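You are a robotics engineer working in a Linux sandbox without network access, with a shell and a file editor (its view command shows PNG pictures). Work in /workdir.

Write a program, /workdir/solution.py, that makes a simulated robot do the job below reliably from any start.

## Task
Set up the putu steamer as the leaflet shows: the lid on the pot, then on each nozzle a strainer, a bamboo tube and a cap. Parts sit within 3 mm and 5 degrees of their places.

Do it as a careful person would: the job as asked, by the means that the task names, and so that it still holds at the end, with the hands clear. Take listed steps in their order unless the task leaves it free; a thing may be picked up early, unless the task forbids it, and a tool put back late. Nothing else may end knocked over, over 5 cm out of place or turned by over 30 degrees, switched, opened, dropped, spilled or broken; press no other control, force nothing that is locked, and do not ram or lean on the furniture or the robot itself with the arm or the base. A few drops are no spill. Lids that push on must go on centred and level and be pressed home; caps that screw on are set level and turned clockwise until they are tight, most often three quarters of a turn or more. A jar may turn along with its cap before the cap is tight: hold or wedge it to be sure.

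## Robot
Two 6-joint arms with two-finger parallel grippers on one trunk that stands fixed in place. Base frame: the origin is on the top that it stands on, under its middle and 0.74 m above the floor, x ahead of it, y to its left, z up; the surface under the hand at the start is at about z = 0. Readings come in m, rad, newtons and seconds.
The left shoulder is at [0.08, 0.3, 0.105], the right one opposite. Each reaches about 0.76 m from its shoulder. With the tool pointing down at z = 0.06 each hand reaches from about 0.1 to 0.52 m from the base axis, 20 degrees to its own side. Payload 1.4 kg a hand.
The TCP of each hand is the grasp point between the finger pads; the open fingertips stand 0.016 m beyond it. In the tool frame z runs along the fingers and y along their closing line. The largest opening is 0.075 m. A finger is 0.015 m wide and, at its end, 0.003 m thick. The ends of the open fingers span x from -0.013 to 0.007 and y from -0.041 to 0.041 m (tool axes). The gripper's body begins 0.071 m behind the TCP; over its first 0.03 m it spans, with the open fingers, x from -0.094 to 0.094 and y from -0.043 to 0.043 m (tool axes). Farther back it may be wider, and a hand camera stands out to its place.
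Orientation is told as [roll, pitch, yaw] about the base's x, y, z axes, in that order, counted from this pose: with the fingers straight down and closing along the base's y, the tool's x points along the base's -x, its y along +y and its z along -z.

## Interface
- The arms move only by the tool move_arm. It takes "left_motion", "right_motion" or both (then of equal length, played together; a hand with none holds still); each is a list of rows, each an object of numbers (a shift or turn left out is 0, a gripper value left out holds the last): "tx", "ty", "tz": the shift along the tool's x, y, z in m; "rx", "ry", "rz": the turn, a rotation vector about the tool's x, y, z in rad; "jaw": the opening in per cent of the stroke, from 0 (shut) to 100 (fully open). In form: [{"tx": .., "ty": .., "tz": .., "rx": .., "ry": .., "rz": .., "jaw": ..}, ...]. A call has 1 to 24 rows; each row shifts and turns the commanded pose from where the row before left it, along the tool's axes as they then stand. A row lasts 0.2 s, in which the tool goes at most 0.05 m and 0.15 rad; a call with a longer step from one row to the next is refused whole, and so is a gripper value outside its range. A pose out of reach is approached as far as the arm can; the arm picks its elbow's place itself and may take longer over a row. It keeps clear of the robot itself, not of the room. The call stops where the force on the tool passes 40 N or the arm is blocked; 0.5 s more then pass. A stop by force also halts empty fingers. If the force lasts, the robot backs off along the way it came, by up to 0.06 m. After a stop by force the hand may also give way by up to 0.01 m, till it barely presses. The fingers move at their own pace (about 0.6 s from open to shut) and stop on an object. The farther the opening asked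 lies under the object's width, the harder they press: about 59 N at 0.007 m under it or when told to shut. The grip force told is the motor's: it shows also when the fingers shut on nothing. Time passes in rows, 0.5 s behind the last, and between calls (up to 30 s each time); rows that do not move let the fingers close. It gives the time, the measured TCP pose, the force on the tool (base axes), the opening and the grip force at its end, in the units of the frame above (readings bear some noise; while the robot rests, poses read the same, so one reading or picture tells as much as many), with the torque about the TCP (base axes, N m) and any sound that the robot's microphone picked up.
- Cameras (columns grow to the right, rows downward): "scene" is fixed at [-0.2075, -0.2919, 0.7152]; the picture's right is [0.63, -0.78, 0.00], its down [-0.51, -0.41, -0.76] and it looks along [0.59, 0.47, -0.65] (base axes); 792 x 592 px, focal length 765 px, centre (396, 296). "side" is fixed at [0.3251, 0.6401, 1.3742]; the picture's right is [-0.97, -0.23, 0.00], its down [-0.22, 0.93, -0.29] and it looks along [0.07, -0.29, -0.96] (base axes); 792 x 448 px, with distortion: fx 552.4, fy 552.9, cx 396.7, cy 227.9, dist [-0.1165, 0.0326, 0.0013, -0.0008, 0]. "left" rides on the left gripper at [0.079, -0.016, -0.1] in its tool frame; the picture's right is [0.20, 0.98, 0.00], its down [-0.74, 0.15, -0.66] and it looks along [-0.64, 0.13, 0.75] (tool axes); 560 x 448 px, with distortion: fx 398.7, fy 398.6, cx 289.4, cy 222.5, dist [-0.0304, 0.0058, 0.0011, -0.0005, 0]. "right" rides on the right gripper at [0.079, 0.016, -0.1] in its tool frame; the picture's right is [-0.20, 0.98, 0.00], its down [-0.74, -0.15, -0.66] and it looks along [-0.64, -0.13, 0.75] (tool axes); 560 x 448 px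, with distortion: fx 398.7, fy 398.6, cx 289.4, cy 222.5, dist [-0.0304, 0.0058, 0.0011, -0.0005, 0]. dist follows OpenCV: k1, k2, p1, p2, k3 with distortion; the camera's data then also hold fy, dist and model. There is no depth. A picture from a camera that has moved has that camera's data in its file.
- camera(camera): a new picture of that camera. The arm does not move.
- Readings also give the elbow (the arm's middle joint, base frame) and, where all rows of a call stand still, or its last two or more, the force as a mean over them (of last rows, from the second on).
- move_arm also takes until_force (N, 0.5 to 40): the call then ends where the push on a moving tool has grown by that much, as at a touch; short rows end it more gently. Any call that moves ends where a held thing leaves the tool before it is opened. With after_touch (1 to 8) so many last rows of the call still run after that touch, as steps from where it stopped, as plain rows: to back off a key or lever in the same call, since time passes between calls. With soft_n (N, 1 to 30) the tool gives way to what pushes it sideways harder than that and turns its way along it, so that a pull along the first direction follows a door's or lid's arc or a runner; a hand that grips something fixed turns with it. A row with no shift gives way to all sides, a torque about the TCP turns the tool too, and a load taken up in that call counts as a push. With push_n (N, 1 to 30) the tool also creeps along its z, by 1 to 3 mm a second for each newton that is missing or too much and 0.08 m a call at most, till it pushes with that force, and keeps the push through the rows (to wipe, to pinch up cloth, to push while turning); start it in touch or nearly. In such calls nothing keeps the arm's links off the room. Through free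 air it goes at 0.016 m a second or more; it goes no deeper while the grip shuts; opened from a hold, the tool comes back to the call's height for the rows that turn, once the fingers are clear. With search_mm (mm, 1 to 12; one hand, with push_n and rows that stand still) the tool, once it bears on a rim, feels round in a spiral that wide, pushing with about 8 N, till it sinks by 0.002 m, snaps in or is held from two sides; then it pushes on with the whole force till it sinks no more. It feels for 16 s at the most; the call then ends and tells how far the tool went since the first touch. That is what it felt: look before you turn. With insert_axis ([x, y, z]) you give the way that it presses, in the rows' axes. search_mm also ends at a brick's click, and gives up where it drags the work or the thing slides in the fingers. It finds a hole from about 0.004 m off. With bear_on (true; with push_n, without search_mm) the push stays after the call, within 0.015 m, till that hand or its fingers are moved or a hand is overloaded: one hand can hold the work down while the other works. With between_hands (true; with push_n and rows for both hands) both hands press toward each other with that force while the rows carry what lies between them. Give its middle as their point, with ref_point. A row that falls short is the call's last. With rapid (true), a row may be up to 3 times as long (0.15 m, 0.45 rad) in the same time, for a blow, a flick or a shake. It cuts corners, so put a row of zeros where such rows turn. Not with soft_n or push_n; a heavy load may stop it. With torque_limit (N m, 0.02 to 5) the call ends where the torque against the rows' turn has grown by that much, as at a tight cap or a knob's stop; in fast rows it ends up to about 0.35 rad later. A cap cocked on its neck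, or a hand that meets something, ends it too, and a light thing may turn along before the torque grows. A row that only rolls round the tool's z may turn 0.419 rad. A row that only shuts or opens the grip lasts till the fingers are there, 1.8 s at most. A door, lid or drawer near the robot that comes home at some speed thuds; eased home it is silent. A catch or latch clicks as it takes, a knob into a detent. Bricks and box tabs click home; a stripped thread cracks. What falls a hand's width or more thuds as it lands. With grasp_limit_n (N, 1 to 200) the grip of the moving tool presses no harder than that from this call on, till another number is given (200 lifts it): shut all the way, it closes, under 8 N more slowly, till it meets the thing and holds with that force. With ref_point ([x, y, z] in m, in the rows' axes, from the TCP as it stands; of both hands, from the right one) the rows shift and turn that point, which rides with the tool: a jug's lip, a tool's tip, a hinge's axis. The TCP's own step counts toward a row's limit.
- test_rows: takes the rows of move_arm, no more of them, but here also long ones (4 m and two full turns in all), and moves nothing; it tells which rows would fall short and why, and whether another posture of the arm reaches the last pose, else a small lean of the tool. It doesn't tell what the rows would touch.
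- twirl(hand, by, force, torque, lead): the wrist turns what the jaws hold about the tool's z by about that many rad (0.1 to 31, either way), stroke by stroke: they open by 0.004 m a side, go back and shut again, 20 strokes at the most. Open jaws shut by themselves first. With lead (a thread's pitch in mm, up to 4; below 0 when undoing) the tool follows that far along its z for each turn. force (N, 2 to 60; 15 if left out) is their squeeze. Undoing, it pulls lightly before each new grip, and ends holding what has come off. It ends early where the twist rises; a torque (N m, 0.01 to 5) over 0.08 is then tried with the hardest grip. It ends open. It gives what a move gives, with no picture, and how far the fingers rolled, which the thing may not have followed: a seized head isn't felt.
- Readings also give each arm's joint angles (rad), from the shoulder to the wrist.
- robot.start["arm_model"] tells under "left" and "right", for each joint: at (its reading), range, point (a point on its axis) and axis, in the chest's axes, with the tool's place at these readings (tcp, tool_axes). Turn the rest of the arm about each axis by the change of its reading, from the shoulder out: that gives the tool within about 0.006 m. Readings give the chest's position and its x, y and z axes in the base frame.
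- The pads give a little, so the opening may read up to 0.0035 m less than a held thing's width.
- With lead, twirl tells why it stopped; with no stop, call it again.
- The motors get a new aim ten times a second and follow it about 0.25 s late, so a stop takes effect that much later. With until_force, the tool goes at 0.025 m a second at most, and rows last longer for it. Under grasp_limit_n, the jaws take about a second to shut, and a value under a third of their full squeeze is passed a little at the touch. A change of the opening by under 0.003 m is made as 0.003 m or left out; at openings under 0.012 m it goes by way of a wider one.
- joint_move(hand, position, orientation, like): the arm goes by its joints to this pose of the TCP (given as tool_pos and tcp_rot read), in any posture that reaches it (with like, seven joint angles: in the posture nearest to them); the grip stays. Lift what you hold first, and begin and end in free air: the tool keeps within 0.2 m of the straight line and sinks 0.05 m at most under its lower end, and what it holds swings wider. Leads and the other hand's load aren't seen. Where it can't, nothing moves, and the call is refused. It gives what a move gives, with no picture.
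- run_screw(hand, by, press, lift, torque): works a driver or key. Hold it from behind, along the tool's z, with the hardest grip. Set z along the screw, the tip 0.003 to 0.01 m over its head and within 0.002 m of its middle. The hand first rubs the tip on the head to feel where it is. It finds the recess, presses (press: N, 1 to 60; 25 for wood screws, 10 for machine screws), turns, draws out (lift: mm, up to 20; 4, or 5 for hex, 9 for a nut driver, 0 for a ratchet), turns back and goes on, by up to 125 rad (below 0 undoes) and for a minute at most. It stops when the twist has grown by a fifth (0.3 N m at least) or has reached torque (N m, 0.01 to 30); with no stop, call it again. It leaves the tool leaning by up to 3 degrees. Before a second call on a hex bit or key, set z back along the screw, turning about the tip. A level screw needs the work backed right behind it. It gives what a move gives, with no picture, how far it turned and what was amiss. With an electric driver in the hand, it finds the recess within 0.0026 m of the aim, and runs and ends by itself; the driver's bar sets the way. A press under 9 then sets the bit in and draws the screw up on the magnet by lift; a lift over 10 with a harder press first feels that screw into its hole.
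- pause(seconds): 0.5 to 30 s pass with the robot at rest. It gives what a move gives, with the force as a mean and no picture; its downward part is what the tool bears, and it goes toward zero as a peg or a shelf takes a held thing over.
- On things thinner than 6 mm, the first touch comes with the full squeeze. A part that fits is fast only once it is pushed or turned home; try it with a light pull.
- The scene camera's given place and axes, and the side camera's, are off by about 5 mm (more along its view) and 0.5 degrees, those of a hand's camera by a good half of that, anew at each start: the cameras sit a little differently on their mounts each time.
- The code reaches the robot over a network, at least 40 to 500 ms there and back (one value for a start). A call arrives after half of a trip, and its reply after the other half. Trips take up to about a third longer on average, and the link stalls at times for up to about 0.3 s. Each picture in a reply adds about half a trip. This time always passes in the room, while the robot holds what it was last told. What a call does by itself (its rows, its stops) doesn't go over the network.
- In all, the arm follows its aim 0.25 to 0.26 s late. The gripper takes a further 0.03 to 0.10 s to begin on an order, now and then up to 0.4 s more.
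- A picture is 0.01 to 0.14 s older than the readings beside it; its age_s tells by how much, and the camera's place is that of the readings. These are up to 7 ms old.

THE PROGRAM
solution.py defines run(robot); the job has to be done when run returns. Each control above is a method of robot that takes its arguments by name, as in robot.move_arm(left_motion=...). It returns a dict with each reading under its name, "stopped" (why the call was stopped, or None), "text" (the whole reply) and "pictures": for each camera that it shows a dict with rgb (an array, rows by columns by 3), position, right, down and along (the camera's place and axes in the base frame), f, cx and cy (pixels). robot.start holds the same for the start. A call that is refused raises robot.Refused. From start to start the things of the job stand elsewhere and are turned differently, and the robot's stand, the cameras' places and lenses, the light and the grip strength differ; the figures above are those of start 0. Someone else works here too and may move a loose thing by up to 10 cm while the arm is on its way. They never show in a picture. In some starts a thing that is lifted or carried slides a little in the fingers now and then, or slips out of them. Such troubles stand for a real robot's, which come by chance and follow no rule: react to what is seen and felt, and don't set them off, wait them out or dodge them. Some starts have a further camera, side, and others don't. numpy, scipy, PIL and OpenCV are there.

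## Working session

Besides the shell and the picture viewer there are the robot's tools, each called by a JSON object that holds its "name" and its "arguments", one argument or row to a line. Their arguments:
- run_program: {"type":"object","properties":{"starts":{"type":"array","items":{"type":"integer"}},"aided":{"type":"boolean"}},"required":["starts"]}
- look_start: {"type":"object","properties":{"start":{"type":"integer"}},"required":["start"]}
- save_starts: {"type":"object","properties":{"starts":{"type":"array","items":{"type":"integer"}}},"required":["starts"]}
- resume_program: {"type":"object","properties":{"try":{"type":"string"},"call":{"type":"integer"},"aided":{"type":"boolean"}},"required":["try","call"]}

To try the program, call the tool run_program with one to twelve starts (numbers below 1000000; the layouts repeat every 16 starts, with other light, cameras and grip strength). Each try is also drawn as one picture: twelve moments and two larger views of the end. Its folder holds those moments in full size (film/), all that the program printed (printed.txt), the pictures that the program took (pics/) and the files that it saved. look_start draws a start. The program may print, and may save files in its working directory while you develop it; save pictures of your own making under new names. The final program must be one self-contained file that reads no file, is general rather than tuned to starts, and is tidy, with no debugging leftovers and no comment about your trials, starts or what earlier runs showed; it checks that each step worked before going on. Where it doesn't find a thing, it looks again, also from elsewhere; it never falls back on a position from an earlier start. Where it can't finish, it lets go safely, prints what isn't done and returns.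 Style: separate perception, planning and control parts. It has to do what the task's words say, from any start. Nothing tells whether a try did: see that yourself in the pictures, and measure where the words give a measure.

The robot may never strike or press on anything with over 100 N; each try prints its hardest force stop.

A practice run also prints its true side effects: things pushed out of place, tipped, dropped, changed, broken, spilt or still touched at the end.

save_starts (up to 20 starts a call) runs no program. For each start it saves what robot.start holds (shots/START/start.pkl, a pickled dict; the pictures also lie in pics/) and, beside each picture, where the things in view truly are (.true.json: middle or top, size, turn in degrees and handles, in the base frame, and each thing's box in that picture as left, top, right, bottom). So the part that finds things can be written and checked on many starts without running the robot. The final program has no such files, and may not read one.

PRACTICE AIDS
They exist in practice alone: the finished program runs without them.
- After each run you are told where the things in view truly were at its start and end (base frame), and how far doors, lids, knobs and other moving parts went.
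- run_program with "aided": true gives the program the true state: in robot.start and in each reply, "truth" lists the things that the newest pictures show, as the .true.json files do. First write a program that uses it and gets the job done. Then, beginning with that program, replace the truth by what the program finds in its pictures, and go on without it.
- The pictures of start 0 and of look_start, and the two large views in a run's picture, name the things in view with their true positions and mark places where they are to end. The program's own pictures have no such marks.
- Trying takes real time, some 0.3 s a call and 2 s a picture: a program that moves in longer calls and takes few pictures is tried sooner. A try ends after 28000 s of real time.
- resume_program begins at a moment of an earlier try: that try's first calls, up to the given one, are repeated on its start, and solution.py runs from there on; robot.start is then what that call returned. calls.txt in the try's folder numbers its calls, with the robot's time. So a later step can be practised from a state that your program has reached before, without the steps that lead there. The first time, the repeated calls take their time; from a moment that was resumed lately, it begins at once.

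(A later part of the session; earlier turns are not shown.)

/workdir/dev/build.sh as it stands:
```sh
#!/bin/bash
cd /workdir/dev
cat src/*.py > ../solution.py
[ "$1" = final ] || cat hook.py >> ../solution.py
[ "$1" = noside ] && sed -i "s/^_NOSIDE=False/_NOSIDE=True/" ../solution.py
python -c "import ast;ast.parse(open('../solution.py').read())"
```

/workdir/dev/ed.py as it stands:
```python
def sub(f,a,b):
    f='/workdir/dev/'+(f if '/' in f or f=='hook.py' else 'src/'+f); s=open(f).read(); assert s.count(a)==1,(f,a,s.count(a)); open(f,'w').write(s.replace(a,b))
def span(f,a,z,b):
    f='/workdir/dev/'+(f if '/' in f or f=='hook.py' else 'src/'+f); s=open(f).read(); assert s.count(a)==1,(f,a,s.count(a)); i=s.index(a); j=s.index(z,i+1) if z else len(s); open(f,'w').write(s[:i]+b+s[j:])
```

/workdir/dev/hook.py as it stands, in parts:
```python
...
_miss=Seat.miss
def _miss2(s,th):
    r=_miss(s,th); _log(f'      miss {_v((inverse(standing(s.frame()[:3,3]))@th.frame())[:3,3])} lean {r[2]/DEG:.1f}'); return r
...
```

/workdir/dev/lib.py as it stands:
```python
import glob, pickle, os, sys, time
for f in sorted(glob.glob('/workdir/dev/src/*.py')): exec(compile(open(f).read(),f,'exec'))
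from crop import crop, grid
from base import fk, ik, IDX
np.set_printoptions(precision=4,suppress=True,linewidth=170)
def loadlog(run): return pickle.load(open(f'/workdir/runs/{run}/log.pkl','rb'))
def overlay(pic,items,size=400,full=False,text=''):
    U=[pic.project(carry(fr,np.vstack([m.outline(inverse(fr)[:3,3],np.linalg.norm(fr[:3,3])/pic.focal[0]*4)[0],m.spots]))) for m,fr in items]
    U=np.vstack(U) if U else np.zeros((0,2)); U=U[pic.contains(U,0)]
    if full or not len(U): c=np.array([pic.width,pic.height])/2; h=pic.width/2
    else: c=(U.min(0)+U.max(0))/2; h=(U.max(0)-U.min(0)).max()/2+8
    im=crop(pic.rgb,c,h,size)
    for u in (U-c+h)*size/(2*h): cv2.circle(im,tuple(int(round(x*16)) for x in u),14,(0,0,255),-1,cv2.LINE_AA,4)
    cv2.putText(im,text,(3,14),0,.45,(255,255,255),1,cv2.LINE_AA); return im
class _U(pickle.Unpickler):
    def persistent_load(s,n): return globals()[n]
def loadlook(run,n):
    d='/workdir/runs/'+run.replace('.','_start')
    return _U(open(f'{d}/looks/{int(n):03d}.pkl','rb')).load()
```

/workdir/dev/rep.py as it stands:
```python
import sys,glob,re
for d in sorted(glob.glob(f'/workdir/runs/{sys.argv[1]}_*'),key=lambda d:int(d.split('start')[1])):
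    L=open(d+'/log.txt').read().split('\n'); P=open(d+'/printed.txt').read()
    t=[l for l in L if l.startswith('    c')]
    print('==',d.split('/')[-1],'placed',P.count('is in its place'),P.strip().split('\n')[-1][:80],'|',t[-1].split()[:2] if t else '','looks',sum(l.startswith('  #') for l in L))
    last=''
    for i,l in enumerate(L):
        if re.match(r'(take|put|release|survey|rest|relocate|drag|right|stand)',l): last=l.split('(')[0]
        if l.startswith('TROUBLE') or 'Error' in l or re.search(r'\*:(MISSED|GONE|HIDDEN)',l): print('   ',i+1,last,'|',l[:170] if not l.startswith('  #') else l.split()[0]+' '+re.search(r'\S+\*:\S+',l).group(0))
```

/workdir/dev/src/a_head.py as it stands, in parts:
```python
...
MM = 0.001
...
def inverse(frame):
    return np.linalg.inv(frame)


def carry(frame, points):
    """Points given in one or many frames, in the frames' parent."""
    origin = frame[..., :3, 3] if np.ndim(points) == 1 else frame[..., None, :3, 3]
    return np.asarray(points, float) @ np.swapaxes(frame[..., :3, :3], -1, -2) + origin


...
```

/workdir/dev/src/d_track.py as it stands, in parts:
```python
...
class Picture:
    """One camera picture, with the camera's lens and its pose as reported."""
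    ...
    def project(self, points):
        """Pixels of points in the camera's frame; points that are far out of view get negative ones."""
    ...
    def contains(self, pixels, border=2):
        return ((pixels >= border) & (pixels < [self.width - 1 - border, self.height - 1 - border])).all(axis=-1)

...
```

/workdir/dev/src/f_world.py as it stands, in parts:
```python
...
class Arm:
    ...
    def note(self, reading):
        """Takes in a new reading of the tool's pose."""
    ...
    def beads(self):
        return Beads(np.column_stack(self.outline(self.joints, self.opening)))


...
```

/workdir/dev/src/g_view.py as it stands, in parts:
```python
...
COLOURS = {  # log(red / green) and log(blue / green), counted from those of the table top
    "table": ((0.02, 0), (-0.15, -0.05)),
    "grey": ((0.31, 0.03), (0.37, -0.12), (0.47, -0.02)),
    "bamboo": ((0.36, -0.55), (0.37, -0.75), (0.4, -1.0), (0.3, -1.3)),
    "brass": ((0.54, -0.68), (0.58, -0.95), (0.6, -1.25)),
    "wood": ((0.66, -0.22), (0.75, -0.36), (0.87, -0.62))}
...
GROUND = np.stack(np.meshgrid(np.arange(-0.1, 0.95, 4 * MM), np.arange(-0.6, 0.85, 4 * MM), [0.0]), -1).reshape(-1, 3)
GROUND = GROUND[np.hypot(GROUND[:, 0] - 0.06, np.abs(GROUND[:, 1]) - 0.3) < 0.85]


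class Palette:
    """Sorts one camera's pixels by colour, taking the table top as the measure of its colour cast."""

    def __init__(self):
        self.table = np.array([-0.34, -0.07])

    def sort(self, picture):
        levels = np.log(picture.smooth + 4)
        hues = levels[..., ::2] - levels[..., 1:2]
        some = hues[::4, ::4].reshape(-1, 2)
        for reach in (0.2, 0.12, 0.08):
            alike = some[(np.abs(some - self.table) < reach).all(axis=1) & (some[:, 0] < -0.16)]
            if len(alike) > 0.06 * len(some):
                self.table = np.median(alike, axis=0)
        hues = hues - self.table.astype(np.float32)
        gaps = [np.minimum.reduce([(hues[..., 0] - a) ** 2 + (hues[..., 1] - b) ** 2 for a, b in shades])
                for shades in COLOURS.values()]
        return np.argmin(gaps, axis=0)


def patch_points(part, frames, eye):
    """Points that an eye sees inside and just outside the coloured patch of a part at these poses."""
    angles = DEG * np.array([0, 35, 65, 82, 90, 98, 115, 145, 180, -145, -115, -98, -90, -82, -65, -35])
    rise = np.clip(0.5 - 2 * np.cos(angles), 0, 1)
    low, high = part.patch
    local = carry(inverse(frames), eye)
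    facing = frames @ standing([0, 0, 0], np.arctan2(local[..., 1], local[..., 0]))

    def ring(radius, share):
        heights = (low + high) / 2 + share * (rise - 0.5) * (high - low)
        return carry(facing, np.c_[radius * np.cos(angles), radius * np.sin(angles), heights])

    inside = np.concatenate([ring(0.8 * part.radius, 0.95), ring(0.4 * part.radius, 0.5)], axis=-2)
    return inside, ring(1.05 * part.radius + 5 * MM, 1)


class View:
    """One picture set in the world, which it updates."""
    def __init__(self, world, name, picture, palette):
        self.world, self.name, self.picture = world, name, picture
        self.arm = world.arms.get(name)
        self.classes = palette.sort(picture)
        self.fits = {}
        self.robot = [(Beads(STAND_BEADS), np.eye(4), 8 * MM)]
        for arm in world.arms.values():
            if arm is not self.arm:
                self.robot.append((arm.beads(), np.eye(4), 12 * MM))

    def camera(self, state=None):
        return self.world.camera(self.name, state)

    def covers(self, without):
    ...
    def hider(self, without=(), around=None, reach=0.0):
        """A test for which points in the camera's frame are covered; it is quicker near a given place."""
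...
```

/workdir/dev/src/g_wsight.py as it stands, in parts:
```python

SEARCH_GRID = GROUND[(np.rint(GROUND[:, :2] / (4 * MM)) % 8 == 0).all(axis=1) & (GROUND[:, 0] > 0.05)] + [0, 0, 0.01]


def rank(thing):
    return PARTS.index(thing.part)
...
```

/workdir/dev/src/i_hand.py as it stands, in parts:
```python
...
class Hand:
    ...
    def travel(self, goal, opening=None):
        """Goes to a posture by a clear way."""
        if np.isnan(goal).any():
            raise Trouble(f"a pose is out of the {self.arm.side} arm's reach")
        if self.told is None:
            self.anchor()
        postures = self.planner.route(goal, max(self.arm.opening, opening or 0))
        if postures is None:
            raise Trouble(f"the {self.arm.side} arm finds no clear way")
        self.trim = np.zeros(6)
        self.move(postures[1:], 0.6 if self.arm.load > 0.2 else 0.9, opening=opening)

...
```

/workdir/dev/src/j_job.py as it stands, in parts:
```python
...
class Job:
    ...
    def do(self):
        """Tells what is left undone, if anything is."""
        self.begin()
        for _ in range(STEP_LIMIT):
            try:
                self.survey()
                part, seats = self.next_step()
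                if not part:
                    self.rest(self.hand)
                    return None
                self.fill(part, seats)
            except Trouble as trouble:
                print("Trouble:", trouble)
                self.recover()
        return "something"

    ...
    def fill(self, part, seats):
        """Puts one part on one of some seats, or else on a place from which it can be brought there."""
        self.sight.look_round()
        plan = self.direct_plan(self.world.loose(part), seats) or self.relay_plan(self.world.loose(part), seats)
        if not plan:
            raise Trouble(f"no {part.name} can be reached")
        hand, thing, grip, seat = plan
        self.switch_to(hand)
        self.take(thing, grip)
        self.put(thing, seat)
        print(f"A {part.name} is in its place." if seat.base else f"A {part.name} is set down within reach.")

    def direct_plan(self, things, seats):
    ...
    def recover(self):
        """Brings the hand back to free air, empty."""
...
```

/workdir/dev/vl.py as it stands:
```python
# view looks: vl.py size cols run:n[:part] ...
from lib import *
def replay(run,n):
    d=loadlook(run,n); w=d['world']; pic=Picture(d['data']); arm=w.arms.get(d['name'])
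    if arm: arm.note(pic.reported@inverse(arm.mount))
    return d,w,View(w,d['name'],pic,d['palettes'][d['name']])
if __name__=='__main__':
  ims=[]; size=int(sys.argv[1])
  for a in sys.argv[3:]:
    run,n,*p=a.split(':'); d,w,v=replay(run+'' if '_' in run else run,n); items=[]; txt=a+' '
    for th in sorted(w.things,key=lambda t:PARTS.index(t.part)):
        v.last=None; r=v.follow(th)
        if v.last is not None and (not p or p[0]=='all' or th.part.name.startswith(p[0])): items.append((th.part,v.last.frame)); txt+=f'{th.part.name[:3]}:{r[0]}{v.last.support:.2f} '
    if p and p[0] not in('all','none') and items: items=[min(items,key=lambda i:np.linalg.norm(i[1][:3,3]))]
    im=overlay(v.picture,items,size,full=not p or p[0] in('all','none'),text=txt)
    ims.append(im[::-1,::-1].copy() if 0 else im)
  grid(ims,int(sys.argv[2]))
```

View /workdir/runs/010_start8/film.png

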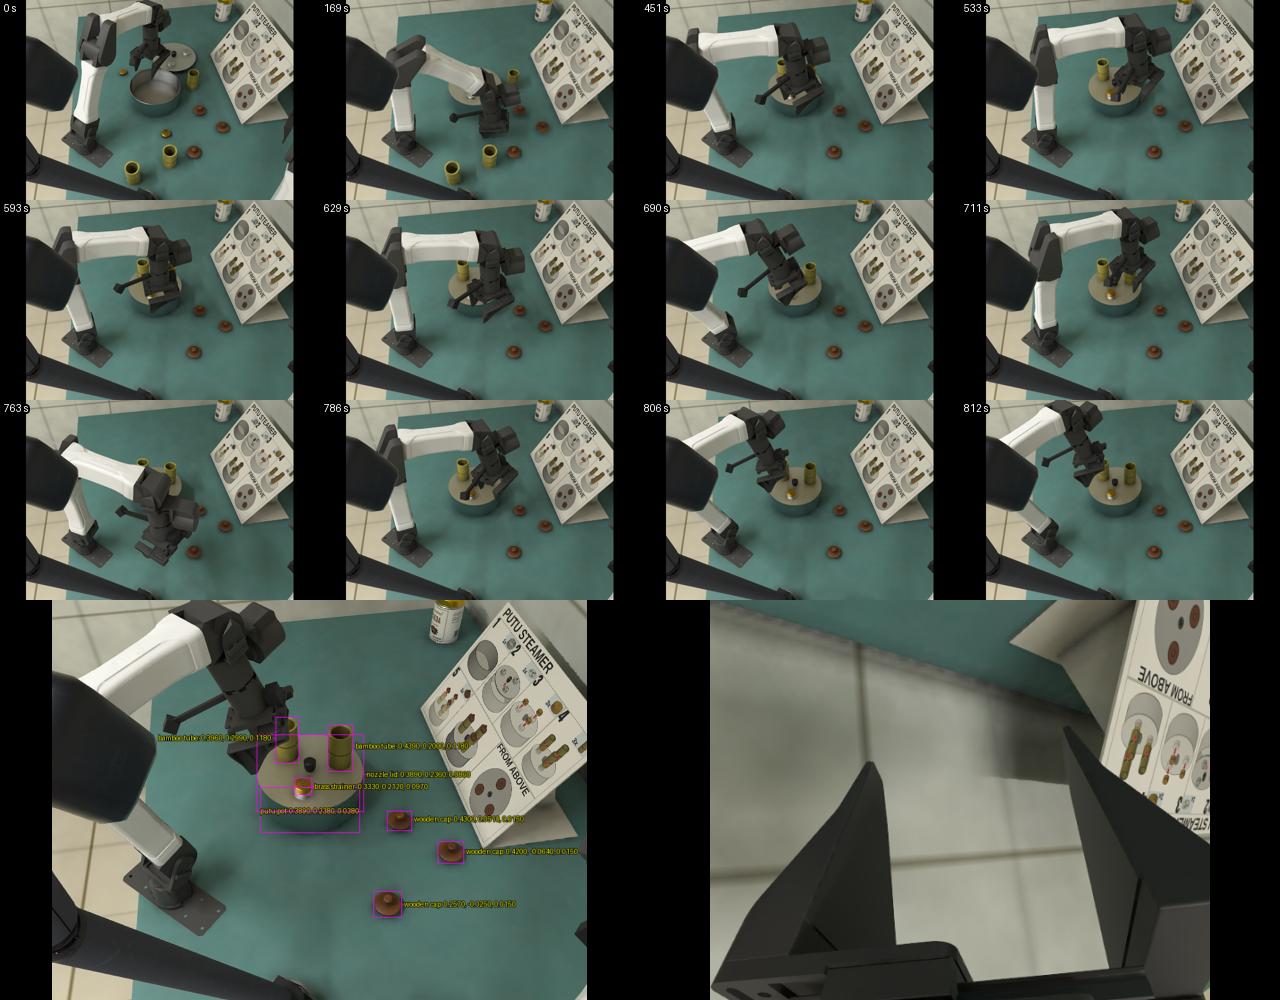

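```bash
cd /workdir/dev; cat ed.py; cat > /tmp/e1.py <<'E'
import sys; sys.path.insert(0,'/workdir/dev')
from ed import *
span('g_view.py','class Palette:','def patch_points','''class Palette:
    """Sorts one camera's pixels by colour, taking the table top as the measure of its colour cast."""

    def __init__(self):
        self.samples = np.tile([-0.34, -0.07], (5, 1))

    def sort(self, picture, bare):
        """The index of each pixel's colour; `bare` are pixels that should show the table top."""
        levels = np.log(picture.smooth + 4)
        hues = levels[..., ::2] - levels[..., 1:2]
        self.samples = np.vstack([self.samples, hues[bare[:, 1].astype(int), bare[:, 0].astype(int)]])[-2000:]
        some = self.samples[::len(self.samples) // 300 + 1]
        crowded = some[(cdist(some, self.samples) < 0.06).sum(axis=1).argmax()]
        table = np.median(self.samples[np.linalg.norm(self.samples - crowded, axis=1) < 0.08], axis=0)
        hues = hues - table.astype(np.float32)
        gaps = [np.minimum.reduce([(hues[..., 0] - a) ** 2 + (hues[..., 1] - b) ** 2 for a, b in shades])
                for shades in COLOURS.values()]
        return np.argmin(gaps, axis=0)


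''')
sub('g_view.py','''        self.classes = palette.sort(picture)
''','')
sub('g_view.py','''                self.robot.append((arm.beads(), np.eye(4), 12 * MM))
''','''                self.robot.append((arm.beads(), np.eye(4), 12 * MM))
        ground = carry(inverse(self.camera()), WORK_AREA)
        pixels = picture.project(ground)
        self.classes = palette.sort(picture, pixels[picture.contains(pixels) & ~self.hider()(ground)])
''')
sub('g_wsight.py','''SEARCH_GRID = GROUND[(np.rint(GROUND[:, :2] / (4 * MM)) % 8 == 0).all(axis=1) & (GROUND[:, 0] > 0.05)] + [0, 0, 0.01]


''','')
sub('g_view.py','''0.3) < 0.85]
''','''0.3) < 0.85]
SEARCH_GRID = GROUND[(np.rint(GROUND[:, :2] / (4 * MM)) % 8 == 0).all(axis=1) & (GROUND[:, 0] > 0.05)] + [0, 0, 0.01]
WORK_AREA = SEARCH_GRID[np.linalg.norm(SEARCH_GRID - [0.35, 0.2, 0], axis=1) < 0.33]
''')
sub('j_job.py','''                self.recover()
        return''','''                with contextlib.suppress(Trouble):
                    self.recover()
        return''')
sub('i_hand.py','0.6 if self.arm.load > 0.2 else 0.9','0.5 if self.arm.load else 0.9')
E
python /tmp/e1.py; cat > /tmp/p2.py <<'E'
import sys; sys.path.insert(0,'/workdir/dev')
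from lib import *
for run in ('010.9','010.2','010.8','010.13'):
  pal={}
  for n in range(1,20):
    d=loadlook(run,n); w=d['world']; pic=Picture(d['data']); arm=w.arms.get(d['name'])
    if arm: arm.note(pic.reported@inverse(arm.mount))
    p=pal.setdefault(d['name'],Palette()); v=View(w,d['name'],pic,p); s=p.samples
    c=s[(cdist(s,s)<0.06).sum(1).argmax()]
    if n in(1,2,3,4,5,6,9,18): print(run,n,d['name'],len(s),np.median(s[np.linalg.norm(s-c,axis=1)<.08],0).round(2),loadlook(run,min(n+1,19))['palettes'][d['name']].table.round(2),(np.linalg.norm(s-c,axis=1)<.08).mean().round(2))
E
python /tmp/p2.py; ./build.sh
```

```text
def sub(f,a,b):
    f='/workdir/dev/'+(f if '/' in f or f=='hook.py' else 'src/'+f); s=open(f).read(); assert s.count(a)==1,(f,a,s.count(a)); open(f,'w').write(s.replace(a,b))
def span(f,a,z,b):
    f='/workdir/dev/'+(f if '/' in f or f=='hook.py' else 'src/'+f); s=open(f).read(); assert s.count(a)==1,(f,a,s.count(a)); i=s.index(a); j=s.index(z,i+1) if z else len(s); open(f,'w').write(s[:i]+b+s[j:])
010.9 1 scene 295 [-0.33 -0.06] [-0.33 -0.06] 0.67
010.9 2 side 255 [-0.36 -0.04] [-0.37 -0.05] 0.87
010.9 3 left 11 [-0.48  0.01] [-0.48 -0.  ] 0.55
010.9 4 right 5 [-0.34 -0.07] [-0.35 -0.07] 1.0
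010.9 5 left 26 [-0.48 -0.01] [-0.49 -0.  ] 0.81
010.9 6 right 8 [-0.34 -0.07] [-0.36 -0.07] 1.0
010.9 9 left 103 [-0.48 -0.  ] [-0.48  0.  ] 0.71
010.9 18 left 261 [-0.48 -0.  ] [-0.21 -0.01] 0.85
010.2 1 scene 242 [-0.37 -0.07] [-0.37 -0.07] 0.68
010.2 2 side 208 [-0.28 -0.1 ] [-0.29 -0.11] 0.87
010.2 3 left 43 [-0.32 -0.1 ] [-0.32 -0.1 ] 0.79
010.2 4 right 5 [-0.34 -0.07] [-0.37 -0.09] 1.0
010.2 5 left 98 [-0.32 -0.1 ] [-0.32 -0.1 ] 0.79
010.2 6 right 5 [-0.34 -0.07] [-0.37 -0.09] 1.0
010.2 9 left 152 [-0.31 -0.1 ] [-0.31 -0.11] 0.86
010.2 18 side 836 [-0.28 -0.11] [-0.29 -0.11] 0.88
010.8 1 scene 242 [-0.25 -0.12] [-0.25 -0.12] 0.64
010.8 2 side 217 [-0.32 -0.07] [-0.32 -0.08] 0.86
010.8 3 left 66 [ 0.03 -0.16] [-0.32 -0.09] 0.53
010.8 4 right 5 [-0.34 -0.07] [-0.33 -0.09] 1.0
010.8 5 left 146 [ 0.03 -0.17] [-0.32 -0.1 ] 0.41
010.8 6 right 5 [-0.34 -0.07] [-0.34 -0.09] 1.0
010.8 9 left 211 [-0.31 -0.1 ] [-0.31 -0.1 ] 0.51
010.8 18 scene 967 [-0.25 -0.12] [-0.25 -0.12] 0.8
010.13 1 scene 329 [-0.3  -0.09] [-0.31 -0.1 ] 0.6
010.13 2 side 234 [-0.31 -0.09] [-0.32 -0.09] 0.86
010.13 3 left 9 [-0.34 -0.07] [-0.33 -0.09] 1.0
010.13 4 right 5 [-0.34 -0.07] [-0.34 -0.08] 1.0
010.13 5 left 20 [-0.34 -0.08] [-0.34 -0.09] 0.9
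010.13 6 right 5 [-0.34 -0.07] [-0.34 -0.09] 1.0
010.13 9 left 58 [-0.34 -0.09] [-0.33 -0.09] 0.88
010.13 18 scene 893 [-0.3  -0.09] [-0.31 -0.09] 0.76
```

```bash
cd /workdir/dev; cat > /tmp/e1.py <<'E'
import sys; sys.path.insert(0,'/workdir/dev')
from ed import *
sub('g_view.py','''        self.samples = np.vstack([self.samples, hues[bare[:, 1].astype(int), bare[:, 0].astype(int)]])[-2000:]
''','''        shown = hues[bare[:, 1].astype(int), bare[:, 0].astype(int)]
        self.samples = np.vstack([self.samples, shown[shown[:, 0] < -0.16]])[-2000:]
''')
sub('j_job.py','''        print(f"A {part.name} is in its place." if seat.base else f"A {part.name} is set down within reach.")
''','')
sub('hook.py',"def _miss2(s,th):","def _miss2(s,th):")
sub('dev/../rep.py'.replace('dev/../','./'),"P.count('is in its place')","sum(l.startswith('release') and not l.split('(')[0].strip().endswith('seatNone') for l in L)+1")
E
python /tmp/e1.py; ./build.sh; python /tmp/p2.py | sed -n 17,24p
```

```text
010.8 1 scene 169 [-0.25 -0.12] [-0.25 -0.12] 0.92
010.8 2 side 191 [-0.32 -0.07] [-0.32 -0.08] 0.97
010.8 3 left 18 [-0.33 -0.08] [-0.32 -0.09] 0.94
010.8 4 right 5 [-0.34 -0.07] [-0.33 -0.09] 1.0
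010.8 5 left 49 [-0.33 -0.09] [-0.32 -0.1 ] 0.96
010.8 6 right 5 [-0.34 -0.07] [-0.34 -0.09] 1.0
010.8 9 left 111 [-0.31 -0.1 ] [-0.31 -0.1 ] 0.96
010.8 18 scene 800 [-0.25 -0.12] [-0.25 -0.12] 0.97
```

{"name": "run_program", "arguments": {
  "starts": [9,14,15,5,10],
  "aided": true
}}

```text
start 9: the program ran to its end; ended at 362 s after 266 calls; force stops 0; side effects: none; picture: runs/011_start9/film.png
truly, at the start (base frame, m): putu pot middle [0.274, 0.24, 0.038], turned -27.0 degrees; nozzle lid middle [0.662, 0.334, 0.019], turned -126.0 degrees; brass strainer middle [0.381, 0.379, 0.007], turned 23.0 degrees; bamboo tube middle [0.564, 0.177, 0.04], turned 138.0 degrees; wooden cap middle [0.46, 0.407, 0.015], turned -68.0 degrees; brass strainer middle [0.625, 0.572, 0.007], turned 115.0 degrees; bamboo tube middle [0.342, -0.029, 0.04], turned 72.0 degrees; wooden cap middle [0.197, 0.062, 0.015], turned -115.0 degrees; brass strainer middle [0.486, 0.564, 0.007], turned -80.0 degrees; bamboo tube middle [0.296, -0.091, 0.04], turned -71.0 degrees; wooden cap middle [0.162, -0.137, 0.015], turned 166.0 degrees; steamer leaflet middle [0.589, -0.117, 0.133], turned -127.0 degrees
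truly, at the end (base frame, m): putu pot middle [0.275, 0.238, 0.038], turned -27.0 degrees; nozzle lid middle [0.276, 0.238, 0.086], turned -174.0 degrees; brass strainer middle [0.283, 0.176, 0.097], turned -13.0 degrees; bamboo tube middle [0.564, 0.177, 0.04], turned 138.0 degrees; wooden cap middle [0.46, 0.407, 0.015], turned -68.0 degrees; brass strainer middle [0.625, 0.572, 0.007], turned 115.0 degrees; bamboo tube middle [0.342, -0.029, 0.04], turned 72.0 degrees; wooden cap middle [0.197, 0.062, 0.015], turned -115.0 degrees; brass strainer middle [0.327, 0.274, 0.097], turned -116.0 degrees; bamboo tube middle [0.296, -0.091, 0.04], turned -71.0 degrees; wooden cap middle [0.162, -0.137, 0.015], turned 166.0 degrees; steamer leaflet middle [0.589, -0.117, 0.133], turned -127.0 degrees
Trouble: the strainer isn't where it was
Trouble: the strainer isn't where it was
Trouble: the strainer isn't where it was
Trouble: the strainer isn't where it was
Trouble: the strainer isn't where it was
Trouble: the strainer isn't where it was
Trouble: the strainer isn't where it was
Trouble: the strainer isn't where it was
Trouble: the strainer isn't where it was
Trouble: the strainer isn't where it was
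Trouble: the strainer isn't where it was
Trouble: the strainer isn't where it was
Trouble: the strainer isn't where it was
Not done: something.

start 14: the program ran to its end; ended at 555 s after 318 calls; force stops 0; side effects: none; picture: runs/011_start14/film.png
truly, at the start (base frame, m): putu pot middle [0.379, 0.192, 0.038], turned -33.0 degrees; nozzle lid middle [0.712, 0.355, 0.019], turned -131.0 degrees; brass strainer middle [0.496, 0.412, 0.007], turned 81.0 degrees; bamboo tube middle [0.176, -0.142, 0.04], turned 110.0 degrees; wooden cap middle [0.246, -0.015, 0.015], turned -14.0 degrees; brass strainer middle [0.572, 0.151, 0.007], turned -82.0 degrees; bamboo tube middle [0.389, -0.037, 0.04], turned -82.0 degrees; wooden cap middle [0.114, 0.063, 0.015], turned -71.0 degrees; brass strainer middle [0.446, 0.49, 0.007], turned 33.0 degrees; bamboo tube middle [0.505, 0.072, 0.04], turned 134.0 degrees; wooden cap middle [0.306, -0.113, 0.015], turned 176.0 degrees; steamer leaflet middle [0.588, -0.082, 0.133], turned -134.0 degrees
truly, at the end (base frame, m): putu pot middle [0.379, 0.192, 0.038], turned -33.0 degrees; nozzle lid middle [0.38, 0.191, 0.086], turned -163.0 degrees; bamboo tube middle [0.422, 0.237, 0.118], turned 169.0 degrees; wooden cap middle [0.398, 0.132, 0.165], turned 21.0 degrees; brass strainer middle [0.32, 0.204, 0.097], turned -38.0 degrees; bamboo tube middle [0.398, 0.132, 0.118], turned -59.0 degrees; wooden cap middle [0.32, 0.206, 0.165], turned -24.0 degrees; bamboo tube middle [0.32, 0.205, 0.118], turned 110.0 degrees; wooden cap middle [0.422, 0.237, 0.165], turned -137.0 degrees; steamer leaflet middle [0.588, -0.082, 0.133], turned -134.0 degrees
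Trouble: no cap can be reached
The steamer is set up.

start 15: the program ran to its end; ended at 554 s after 272 calls; force stops 0; side effects: none; picture: runs/011_start15/film.png
truly, at the start (base frame, m): putu pot middle [0.287, 0.344, 0.038], turned -141.0 degrees; nozzle lid middle [0.662, 0.433, 0.019], turned -130.0 degrees; brass strainer middle [0.33, 0.582, 0.007], turned 103.0 degrees; bamboo tube middle [0.57, 0.269, 0.04], turned 170.0 degrees; wooden cap middle [0.397, 0.49, 0.015], turned 61.0 degrees; brass strainer middle [0.474, 0.403, 0.007], turned 27.0 degrees; bamboo tube middle [0.348, 0.172, 0.04], turned -165.0 degrees; wooden cap middle [0.136, 0.04, 0.015], turned -44.0 degrees; brass strainer middle [0.425, 0.617, 0.007], turned 174.0 degrees; bamboo tube middle [0.283, -0.046, 0.04], turned -176.0 degrees; wooden cap middle [0.149, 0.189, 0.015], turned 113.0 degrees; steamer leaflet middle [0.644, 0.031, 0.133], turned -130.0 degrees
truly, at the end (base frame, m): putu pot middle [0.287, 0.344, 0.038], turned -141.0 degrees; nozzle lid middle [0.288, 0.345, 0.086], turned -162.0 degrees; brass strainer middle [0.228, 0.358, 0.097], turned 137.0 degrees; bamboo tube middle [0.308, 0.286, 0.118], turned 169.0 degrees; wooden cap middle [0.308, 0.286, 0.165], turned 73.0 degrees; bamboo tube middle [0.33, 0.391, 0.118], turned -128.0 degrees; wooden cap middle [0.33, 0.391, 0.165], turned 52.0 degrees; bamboo tube middle [0.228, 0.358, 0.118], turned -104.0 degrees; wooden cap middle [0.228, 0.358, 0.165], turned 113.0 degrees; steamer leaflet middle [0.644, 0.031, 0.133], turned -130.0 degrees
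The steamer is set up.

start 5: the program ran to its end; ended at 620 s after 347 calls; force stops 0; side effects: none; picture: runs/011_start5/film.png
truly, at the start (base frame, m): putu pot middle [0.351, 0.244, 0.038], turned -132.0 degrees; nozzle lid middle [0.612, 0.324, 0.019], turned -134.0 degrees; brass strainer middle [0.226, 0.143, 0.007], turned 107.0 degrees; bamboo tube middle [0.385, -0.032, 0.04], turned -141.0 degrees; wooden cap middle [0.207, -0.127, 0.015], turned -19.0 degrees; brass strainer middle [0.437, 0.454, 0.007], turned 78.0 degrees; bamboo tube middle [0.234, 0.007, 0.04], turned 134.0 degrees; wooden cap middle [0.16, 0.27, 0.015], turned -89.0 degrees; brass strainer middle [0.498, 0.512, 0.007], turned 160.0 degrees; bamboo tube middle [0.513, 0.106, 0.04], turned -158.0 degrees; wooden cap middle [0.128, 0.027, 0.015], turned 154.0 degrees; steamer leaflet middle [0.573, -0.1, 0.133], turned -146.0 degrees
truly, at the end (base frame, m): putu pot middle [0.351, 0.244, 0.038], turned -132.0 degrees; nozzle lid middle [0.351, 0.243, 0.086], turned -150.0 degrees; brass strainer middle [0.289, 0.243, 0.097], turned -157.0 degrees; bamboo tube middle [0.382, 0.296, 0.118], turned -93.0 degrees; wooden cap middle [0.382, 0.189, 0.165], turned 28.0 degrees; bamboo tube middle [0.382, 0.189, 0.118], turned 170.0 degrees; wooden cap middle [0.29, 0.242, 0.165], turned 127.0 degrees; bamboo tube middle [0.289, 0.242, 0.118], turned 178.0 degrees; wooden cap middle [0.383, 0.296, 0.165], turned -134.0 degrees; steamer leaflet middle [0.559, -0.085, 0.133], turned -151.0 degrees
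Trouble: the tube isn't where it was
The steamer is set up.

start 10: the program ran to its end; ended at 731 s after 377 calls; force stops 0; side effects: none; picture: runs/011_start10/film.png
truly, at the start (base frame, m): putu pot middle [0.394, 0.001, 0.038], turned 179.0 degrees; nozzle lid middle [0.664, -0.042, 0.019], turned 174.0 degrees; brass strainer middle [0.201, -0.08, 0.007], turned 50.0 degrees; bamboo tube middle [0.189, -0.174, 0.04], turned 168.0 degrees; wooden cap middle [0.327, 0.201, 0.015], turned 47.0 degrees; brass strainer middle [0.634, 0.126, 0.007], turned -12.0 degrees; bamboo tube middle [0.125, -0.003, 0.04], turned 143.0 degrees; wooden cap middle [0.417, -0.158, 0.015], turned 142.0 degrees; brass strainer middle [0.506, 0.143, 0.007], turned 107.0 degrees; bamboo tube middle [0.186, 0.172, 0.04], turned 3.0 degrees; wooden cap middle [0.219, -0.001, 0.015], turned 1.0 degrees; steamer leaflet middle [0.444, -0.347, 0.133], turned -172.0 degrees
truly, at the end (base frame, m): putu pot middle [0.397, -0.002, 0.038], turned 179.0 degrees; nozzle lid middle [0.397, -0.001, 0.086], turned 175.0 degrees; brass strainer middle [0.347, 0.035, 0.097], turned 111.0 degrees; bamboo tube middle [0.391, -0.063, 0.118], turned -168.0 degrees; wooden cap middle [0.454, 0.024, 0.165], turned 22.0 degrees; bamboo tube middle [0.454, 0.025, 0.118], turned -169.0 degrees; wooden cap middle [0.417, -0.158, 0.015], turned 142.0 degrees; bamboo tube middle [0.347, 0.035, 0.118], turned -33.0 degrees; wooden cap middle [0.392, -0.063, 0.165], turned 14.0 degrees; steamer leaflet middle [0.444, -0.347, 0.133], turned -172.0 degrees
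Trouble: the lid doesn't sit right
Trouble: the cap isn't where it was
Trouble: the right arm finds no clear way
Trouble: the right arm finds no clear way
Trouble: the right arm finds no clear way
Trouble: the right arm finds no clear way
Trouble: the right arm finds no clear way
Not done: something.
```

```bash
cd /workdir/dev; python rep.py 011 | cut -c1-130 | awk '!s[substr($0,9)]++'; L=/workdir/runs/011_start9/log.txt; n=$(grep -n TROUBLE $L | head -1 | cut -d: -f1); sed -n "$((n-9)),$((n+3))p" $L | cut -c1-250
```

```text
== 011_start5 placed 10 The steamer is set up. | ['c347', '620s'] looks 135
    189 take tube[0.508 0.105 -0.000]  | TROUBLE the tube isn't where it was
== 011_start9 placed 3 Not done: something. | ['c263', '361s'] looks 141
    148 take strainer[0.630 0.570 -0.000]  | TROUBLE the strainer isn't where it was
    164 take strainer[0.630 0.571 -0.000]  | TROUBLE the strainer isn't where it was
    180 take strainer[0.631 0.569 -0.000]  | TROUBLE the strainer isn't where it was
    196 take strainer[0.631 0.570 -0.000]  | TROUBLE the strainer isn't where it was
    244 take strainer[0.631 0.571 -0.000]  | TROUBLE the strainer isn't where it was
== 011_start10 placed 9 Not done: something. | ['c377', '731s'] looks 165
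    103 release lid[0.398 -0.000 0.069] seatNone  | TROUBLE the lid doesn't sit right
    365 take cap[0.219 0.002 -0.000]  | TROUBLE the cap isn't where it was
    452 take cap[0.418 -0.154 -0.000]  | TROUBLE the right arm finds no clear way
    474 take cap[0.419 -0.153 -0.000]  | TROUBLE the right arm finds no clear way
    477 take cap[0.419 -0.153 -0.000]  | TROUBLE a pose is out of the right arm's reach
== 011_start14 placed 10 The steamer is set up. | ['c318', '555s'] looks 137
    361 release cap[0.427 0.242 0.150] seat1  | TROUBLE no cap can be reached
== 011_start15 placed 10 The steamer is set up. | ['c272', '554s'] looks 111
  #52 side c110 0.3s lid:0.97[6 -3 -0] tub:0.71[6 -2 1] tub:0.72[6 -4 0] tub:0.76[6 -3 0] cap:0.68[6 -3 0] cap:0.76[5 -3 -0] cap:0.82[5 -2 -0] str:0.76[5 -3 0] str:0.85[5 -2 -1]
take strainer[0.630 0.570 -0.000] (cpu 40)
    c111 198s l m16 at[536.5 301.1 153.7] t36 err[-1.2 -1.7 2.0] F[-1 0 0] gap56.2 
    c112 202s l m16 at[613.1 559.7 54.4] t46 err[1.5 -2.3 4.9] F[-1 -0 -0] gap56.2 
  #53 left c113 0.2s str:0.94s19[5 -2 -1]
    c114 204s l m4 at[613.0 560.5 54.4] t45 err[1.7 -1.5 5.4] F[0 0 1] gap56.2 
    c115 205s l m4 at[610.6 561.7 48.6] t45 err[-0.7 -0.4 -0.3] F[-2 -1 -0] gap56.2 
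    c116 208s l m7 at[620.9 566.5 20.3] t44 err[-2.1 -0.8 -1.1] F[-2 -1 -0] gap56.2 
  #54 left c117 0.2s str:MISSED0.80s11 str:MISSED0.80s11
TROUBLE the strainer isn't where it was
recover (cpu 40)
    c118 209s l m1 at[622.7 567.4 22.0] t45 err[-0.2 0.1 0.5] F[0 0 1] gap60.4 
    c119 211s l m7 at[612.1 562.9 46.5] t45 err[0.9 0.6 -5.9] F[3 1 -1] gap60.4 
```

```bash
cd /workdir/dev; L=/workdir/runs/011_start10/log.txt; n=$(grep -n "TROUBLE the cap" $L | head -1 | cut -d: -f1); sed -n "$((n-24)),$((n+30))p" $L | cut -c1-250
```

```text
  #117 left c273 0.5s lid:HIDDEN0.71 tub*:0.73[-1 3 1] str:0.67[-1 3 0]
put tube[0.185 0.175 0.022] seat1 (cpu 72)
    c274 519s l m21 at[340.8 41.3 180.1] t25 err[-0.5 1.0 -0.6] F[-2 1 -1] gap44.5 
  #118 left c275 0.4s lid:0.94[-1 3 -0] tub*:0.73[-0 3 -0] tub:0.78[-0 2 -0]
    c276 522s l m5 at[341.7 40.9 169.2] t25 err[0.0 0.4 -0.7] F[-0 -0 0] gap44.5 
    c277 523s l m4 at[341.9 40.5 168.1] t25 err[0.2 0.0 -1.7] F[0 -1 -0] gap44.5 
    c278 525s l m4 at[341.8 40.5 168.3] t25 err[0.1 0.0 -1.5] F[0 0 -1] gap44.5 
    c279 527s l m4 at[341.4 40.5 169.3] t25 err[-0.4 -0.1 -0.6] F[-1 0 -0] gap44.5 
  #119 left c280 0.5s lid:0.89[-1 3 -0] tub*:0.74[-0 3 -0] tub:0.87[-0 2 -0]
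      miss [0.3 0.4 28.4] lean 0.1
    c281 531s l m13 at[341.6 40.1 140.9] t25 err[-0.0 -0.2 3.1] F[1 -1 1] gap44.5 
  #120 left c282 0.4s lid:0.85[-1 3 -0] tub*:0.70[-1 3 0] tub:HIDDEN0.91
      miss [0.6 0.0 0.0] lean 0.1
release tube[0.346 0.037 0.078] seat1 (cpu 74)
    c283 534s l m1 at[341.7 40.6 140.9] t25 err[-0.5 0.8 1.7] F[0 -1 0] gap57.6 
    c284 536s l m10 at[332.9 48.5 193.4] t25 err[0.9 0.7 -1.5] F[-0 -0 -2] gap57.6 
  #121 left c285 0.7s lid:0.96[-1 3 -0] tub:0.82[0 3 -0] tub:0.75[-0 2 -0] tub:HIDDEN0.82
      miss [0.7 -0.0 -0.6] lean 0.5
fill cap (cpu 75)
  #122 scene c286 0.3s lid:0.91[-1 3 -0] tub:0.75[-1 2 -0] tub:0.81[-0 2 -0] cap:0.78[-0 3 -0] cap:0.65[0 3 -0]
  #123 side c287 0.3s lid:0.95[-1 3 -0] tub:0.68[-0 3 0] tub:0.61[-0 2 0] cap:0.70[-0 4 -0] cap:0.66[0 3 -0]
take cap[0.219 0.002 -0.000] (cpu 77)
    c288 545s l m13 at[212.5 15.8 66.3] t35 err[2.0 -0.1 -0.8] F[1 -1 -0] gap39.7 
  #124 left c289 0.4s tub:1.00[-1 2 -0] cap:GONE0.04 cap:HIDDEN0.83 DEL:cap[0.22 0.00 -0.00]
TROUBLE the cap isn't where it was
recover (cpu 78)
    c290 547s l m1 at[212.5 16.3 65.8] t35 err[2.1 0.1 -0.9] F[0 0 -0] gap59.8 
    c291 550s l m7 at[208.1 26.9 92.3] t35 err[0.2 2.4 -4.3] F[0 -0 -0] gap59.8 
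  #125 left c292 0.3s tub:1.00[-1 2 -0] cap:0.79[0 3 -0]
  #126 scene c293 0.4s tub:0.82[-0 3 0] cap:0.69[0 3 -0] NEW:cap[0.20 0.05 0.00][-2 2 0]
  #127 side c294 0.3s lid:0.96[-1 3 -0] tub:0.64[-0 3 0] tub:0.74[-1 2 0] tub:0.70[-0 2 0] cap:0.68[-0 4 -0] cap:0.60[0 3 -0]
    c295 557s l m13 at[164.7 144.4 134.3] t16 err[1.5 1.2 -2.6] F[-1 -1 -0] gap74.9 
  #128 left c296 0.4s lid:0.89[-1 3 -0] tub:HIDDEN0.97 tub:0.87[-1 2 0] cap:0.85[-0 4 -0] cap:0.83[-1 3 -0]
fill cap (cpu 80)
  #129 scene c297 0.2s tub:0.78[-0 3 0] tub:0.74[-0 2 -0] cap:0.68[0 3 -0] cap:0.72[-1 3 -0]
  #130 side c298 0.3s lid:0.96[-1 3 -0] tub:0.67[-0 3 0] tub:0.75[-1 2 0] tub:0.68[-0 2 -0] cap:0.68[-1 4 -0] cap:0.67[-0 3 -0] cap:0.66[-1 3 -0]
take cap[0.197 0.049 -0.000] (cpu 82)
    c299 564s l m13 at[191.1 65.0 66.6] t35 err[1.6 1.3 -0.1] F[1 0 0] gap40.0 
  #131 left c300 0.3s lid:HIDDEN0.80 tub:0.89[-0 3 0] cap:HIDDEN0.77 cap:0.86[-1 3 -0]
    c301 567s l m4 at[190.4 64.6 65.9] t35 err[1.9 1.4 -1.1] F[0 -0 0] gap40.0 
    c302 570s l m7 at[195.2 55.4 38.2] t35 err[1.8 1.0 -0.3] F[-1 0 0] gap40.0 
  #132 left c303 0.2s lid:HIDDEN0.94 cap:0.79[-1 3 -0]
    c304 572s l m4 at[195.7 54.5 35.1] t35 err[2.0 -0.2 -0.3] F[-0 1 1] gap40.0 
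    c305 574s l m4 at[194.9 54.9 34.6] t35 err[1.2 0.2 -0.9] F[1 -0 -1] gap40.0 
    c306 576s l m4 at[193.1 54.2 35.0] t35 err[-0.7 -0.5 -0.5] F[1 -1 1] gap40.0 
    c307 578s l m1 at[192.9 55.2 34.5] t35 err[-0.9 0.5 -1.1] F[0 0 0] gap14.7 
    c308 580s l m7 at[190.4 57.5 56.1] t35 err[-2.6 2.2 -3.4] F[1 0 -2] gap14.7 
  #133 left c309 0.3s lid:HIDDEN0.83 tub:HIDDEN0.99 cap*:0.82[-1 2 1]t1
put cap[0.195 0.051 0.022] seat2 (cpu 83)
    c310 586s l m16 at[278.9 -35.1 177.6] t41 err[-0.5 1.2 -1.4] F[-0 0 -2] gap14.7 
    c311 590s l m16 at[383.9 -56.0 208.5] t35 err[-2.0 -0.1 1.3] F[-1 1 -2] gap14.7 
  #134 left c312 0.3s tub:0.85[-0 2 -0] cap*:0.74[-1 2 0]
    c313 593s l m5 at[385.4 -56.4 193.0] t34 err[-0.7 -0.8 -3.0] F[1 -2 0] gap14.7 
    c314 594s l m4 at[385.7 -55.9 193.0] t34 err[-0.4 -0.3 -3.0] F[-1 -1 -0] gap14.7 
    c315 596s l m4 at[386.4 -55.4 196.7] t35 err[0.3 0.2 0.7] F[1 0 -0] gap14.7 
```

```bash
cd /workdir/dev; L=/workdir/runs/011_start10/log.txt; sed -n "425,480p" $L | cut -c1-200; python vl.py 500 3 011.9:53:str 011.9:54:str 011.9:54:all 011.10:150:all 011.10:151:all 011.10:152:all
```

```text
    c338 638s l m4 at[448.4 32.2 194.4] t34 err[0.1 1.1 -1.5] F[-1 1 -1] gap14.7 
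    c339 640s l m4 at[448.6 31.1 197.2] t35 err[0.4 0.2 1.3] F[-1 0 -2] gap14.7 
    c340 642s l m4 at[448.0 30.2 197.0] t34 err[-0.2 -0.5 1.2] F[-2 1 -0] gap14.7 
    c341 643s l m4 at[448.0 30.5 195.9] t34 err[-0.2 -0.2 0.1] F[1 -1 1] gap14.7 
  #144 left c342 0.3s tub:0.83[-0 3 0] cap*:0.77[-1 3 0]t1 cap:0.83[-1 3 0]
      miss [-0.1 -0.2 12.1] lean 0.3
    c343 647s l m8 at[448.3 30.2 184.2] t34 err[0.1 -0.9 3.3] F[1 -1 3] gap14.7 
  #145 left c344 0.3s tub:0.77x17[-1 3 0] cap*:0.85[-1 4 1] cap:0.90x23[-0 3 0]
      miss [0.4 -0.5 0.6] lean 0.4
release cap[0.454 0.028 0.151] seat0 (cpu 88)
    c345 649s l m1 at[448.1 30.9 182.7] t34 err[-0.2 -0.3 0.3] F[2 -1 1] gap27.8 
    c346 651s l m7 at[439.8 36.3 209.8] t34 err[-0.5 0.4 -4.3] F[-0 1 -1] gap27.8 
  #146 left c347 0.5s tub:HIDDEN0.73 cap:0.87[-0 3 0] cap:0.83[-1 3 0]
      miss [0.6 -1.0 0.2] lean 0.5
fill cap (cpu 89)
  #147 scene c348 0.4s lid:0.93[-1 3 -0] tub:0.78[-1 4 0] tub:0.70[-1 3 0] tub:0.84[-0 2 -0] cap:0.92[-0 3 0] cap:0.67[0 3 -0] cap:0.76[-0 3 0]
  #148 side c349 0.2s cap:0.59[0 3 -0]
relay_plan (cpu 90)
rest (cpu 91)
    c350 659s l m15 at[328.2 305.9 262.0] t37 err[2.4 1.2 -1.0] F[0 -0 1] gap27.8 
    c351 664s r m13 at[298.8 -125.4 217.6] t20 err[-0.2 -0.9 0.4] F[-0 -1 -1] gap74.9 
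  #149 right c352 0.4s lid:0.81[-0 3 -0] tub:0.96[-0 4 0] tub:0.91[-1 3 0] tub:0.91x26[0 2 0] cap:0.87[0 4 0] cap:0.69[1 3 -0] cap:0.95[0 3 0]
    c353 668s r m9 at[268.1 -139.1 149.1] t6 err[1.2 0.0 1.2] F[0 -0 1] gap74.9 
  #150 right c354 0.3s lid:0.84[-0 3 -0] tub:0.92[-0 3 0] tub:0.98[1 3 0] cap:0.75[1 4 -0]
    c355 673s r m12 at[260.6 -94.9 187.8] t20 err[-0.7 -0.4 -1.2] F[1 0 -0] gap74.9 
  #151 right c356 0.4s lid:0.85[-0 3 -0] tub:0.95[-0 4 -0] tub:HIDDEN0.91 tub:0.91[0 3 0] cap:0.85[0 4 0] cap:0.74[1 4 -0] cap:0.90[0 3 0]
take cap[0.418 -0.154 -0.000] (cpu 95)
TROUBLE the right arm finds no clear way
recover (cpu 99)
    c357 680s r m1 at[260.2 -95.0 187.8] t20 err[-0.8 -0.3 -1.1] F[1 -1 -0] gap74.9 
    c358 682s r m7 at[254.9 -96.1 217.9] t20 err[-0.5 1.0 -0.5] F[0 -1 0] gap74.9 
  #152 right c359 0.4s lid:HIDDEN0.81 tub:0.93[-0 4 -0] tub:0.93[-1 3 0] tub:0.91[0 3 0] cap:0.90[0 4 0] cap:0.67[1 4 -0] cap:0.94[0 3 0]
  #153 scene c360 0.4s lid:0.88[-0 3 -0] tub:0.92[-0 4 -0] tub:0.69[-1 3 0] tub:0.85[1 3 0] cap:0.86[0 4 0] cap:0.88[0 3 0]
  #154 side c361 0.3s lid:0.95[-0 4 -0] tub:0.56[-1 3 0] cap:0.93[1 4 0] cap:0.68[1 4 -0] cap:0.86x23[1 3 0]
fill cap (cpu 100)
  #155 scene c362 0.4s lid:0.88[-0 4 -0] tub:0.92[-0 4 -0] tub:0.67[-1 3 0] tub:0.84[1 3 0] cap:0.84[1 4 0] cap:0.89[1 3 0]
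  #156 side c363 0.3s lid:0.95[-0 4 -0] tub:0.60[-1 3 0] cap:0.91[1 5 0] cap:0.69[1 4 -0] cap:0.87x19[1 4 0]
take cap[0.418 -0.154 -0.000] (cpu 102)
TROUBLE the right arm finds no clear way
recover (cpu 108)
    c364 695s r m1 at[254.7 -95.4 218.0] t20 err[-0.5 1.1 -0.4] F[0 -1 -0] gap74.9 
    c365 697s r m7 at[250.7 -98.7 247.2] t20 err[0.7 -0.9 -1.3] F[-0 -1 -1] gap74.9 
  #157 right c366 0.4s lid:0.75[-0 4 -0] tub:0.95[-0 4 -0] tub:0.89[-1 3 0] tub:0.90[1 3 0] cap:0.89[1 5 -0] cap:0.71[1 4 -0] cap:0.92[1 4 0]
  #158 scene c367 0.4s lid:0.89[-0 4 -0] tub:0.94[-0 4 -0] tub:0.70[-1 3 0] tub:0.87[1 4 0] cap:0.85[1 5 0] cap:0.84[1 4 0]
  #159 side c368 0.2s lid:0.96[-0 4 -0] tub:0.56[-1 3 0] cap:0.90[1 5 -0] cap:0.67[2 4 -0] cap:0.83x16[1 4 0]
fill cap (cpu 109)
  #160 scene c369 0.4s lid:0.88[-0 4 -0] tub:0.92[-0 5 -0] tub:0.66[-1 3 0] tub:0.85[1 4 0] cap:0.84[1 5 0] cap:0.84[1 4 0]
  #161 side c370 0.3s lid:0.96[-0 4 -0] tub:0.55[-1 4 0] cap:0.91[1 5 -0] cap:0.66[2 5 -0] cap:0.89[1 4 0]
take cap[0.419 -0.153 -0.000] (cpu 111)
TROUBLE the right arm finds no clear way
recover (cpu 117)
    c371 710s r m1 at[251.0 -98.3 247.3] t20 err[0.7 -0.7 -1.1] F[-1 -1 -1] gap74.9 
TROUBLE a pose is out of the right arm's reach
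fill cap (cpu 117)
  #162 scene c372 0.4s lid:0.89[-0 4 -0] tub:0.91[0 5 -0] tub:0.70[-1 4 0] tub:0.89[1 4 0] cap:0.84[1 5 -0] cap:0.84[1 4 0]
  #163 side c373 0.3s lid:0.96[-0 4 -0] tub:0.55[-1 4 0] cap:0.90[1 5 -0] cap:0.68[2 5 -0] cap:0.88[1 4 0]
```

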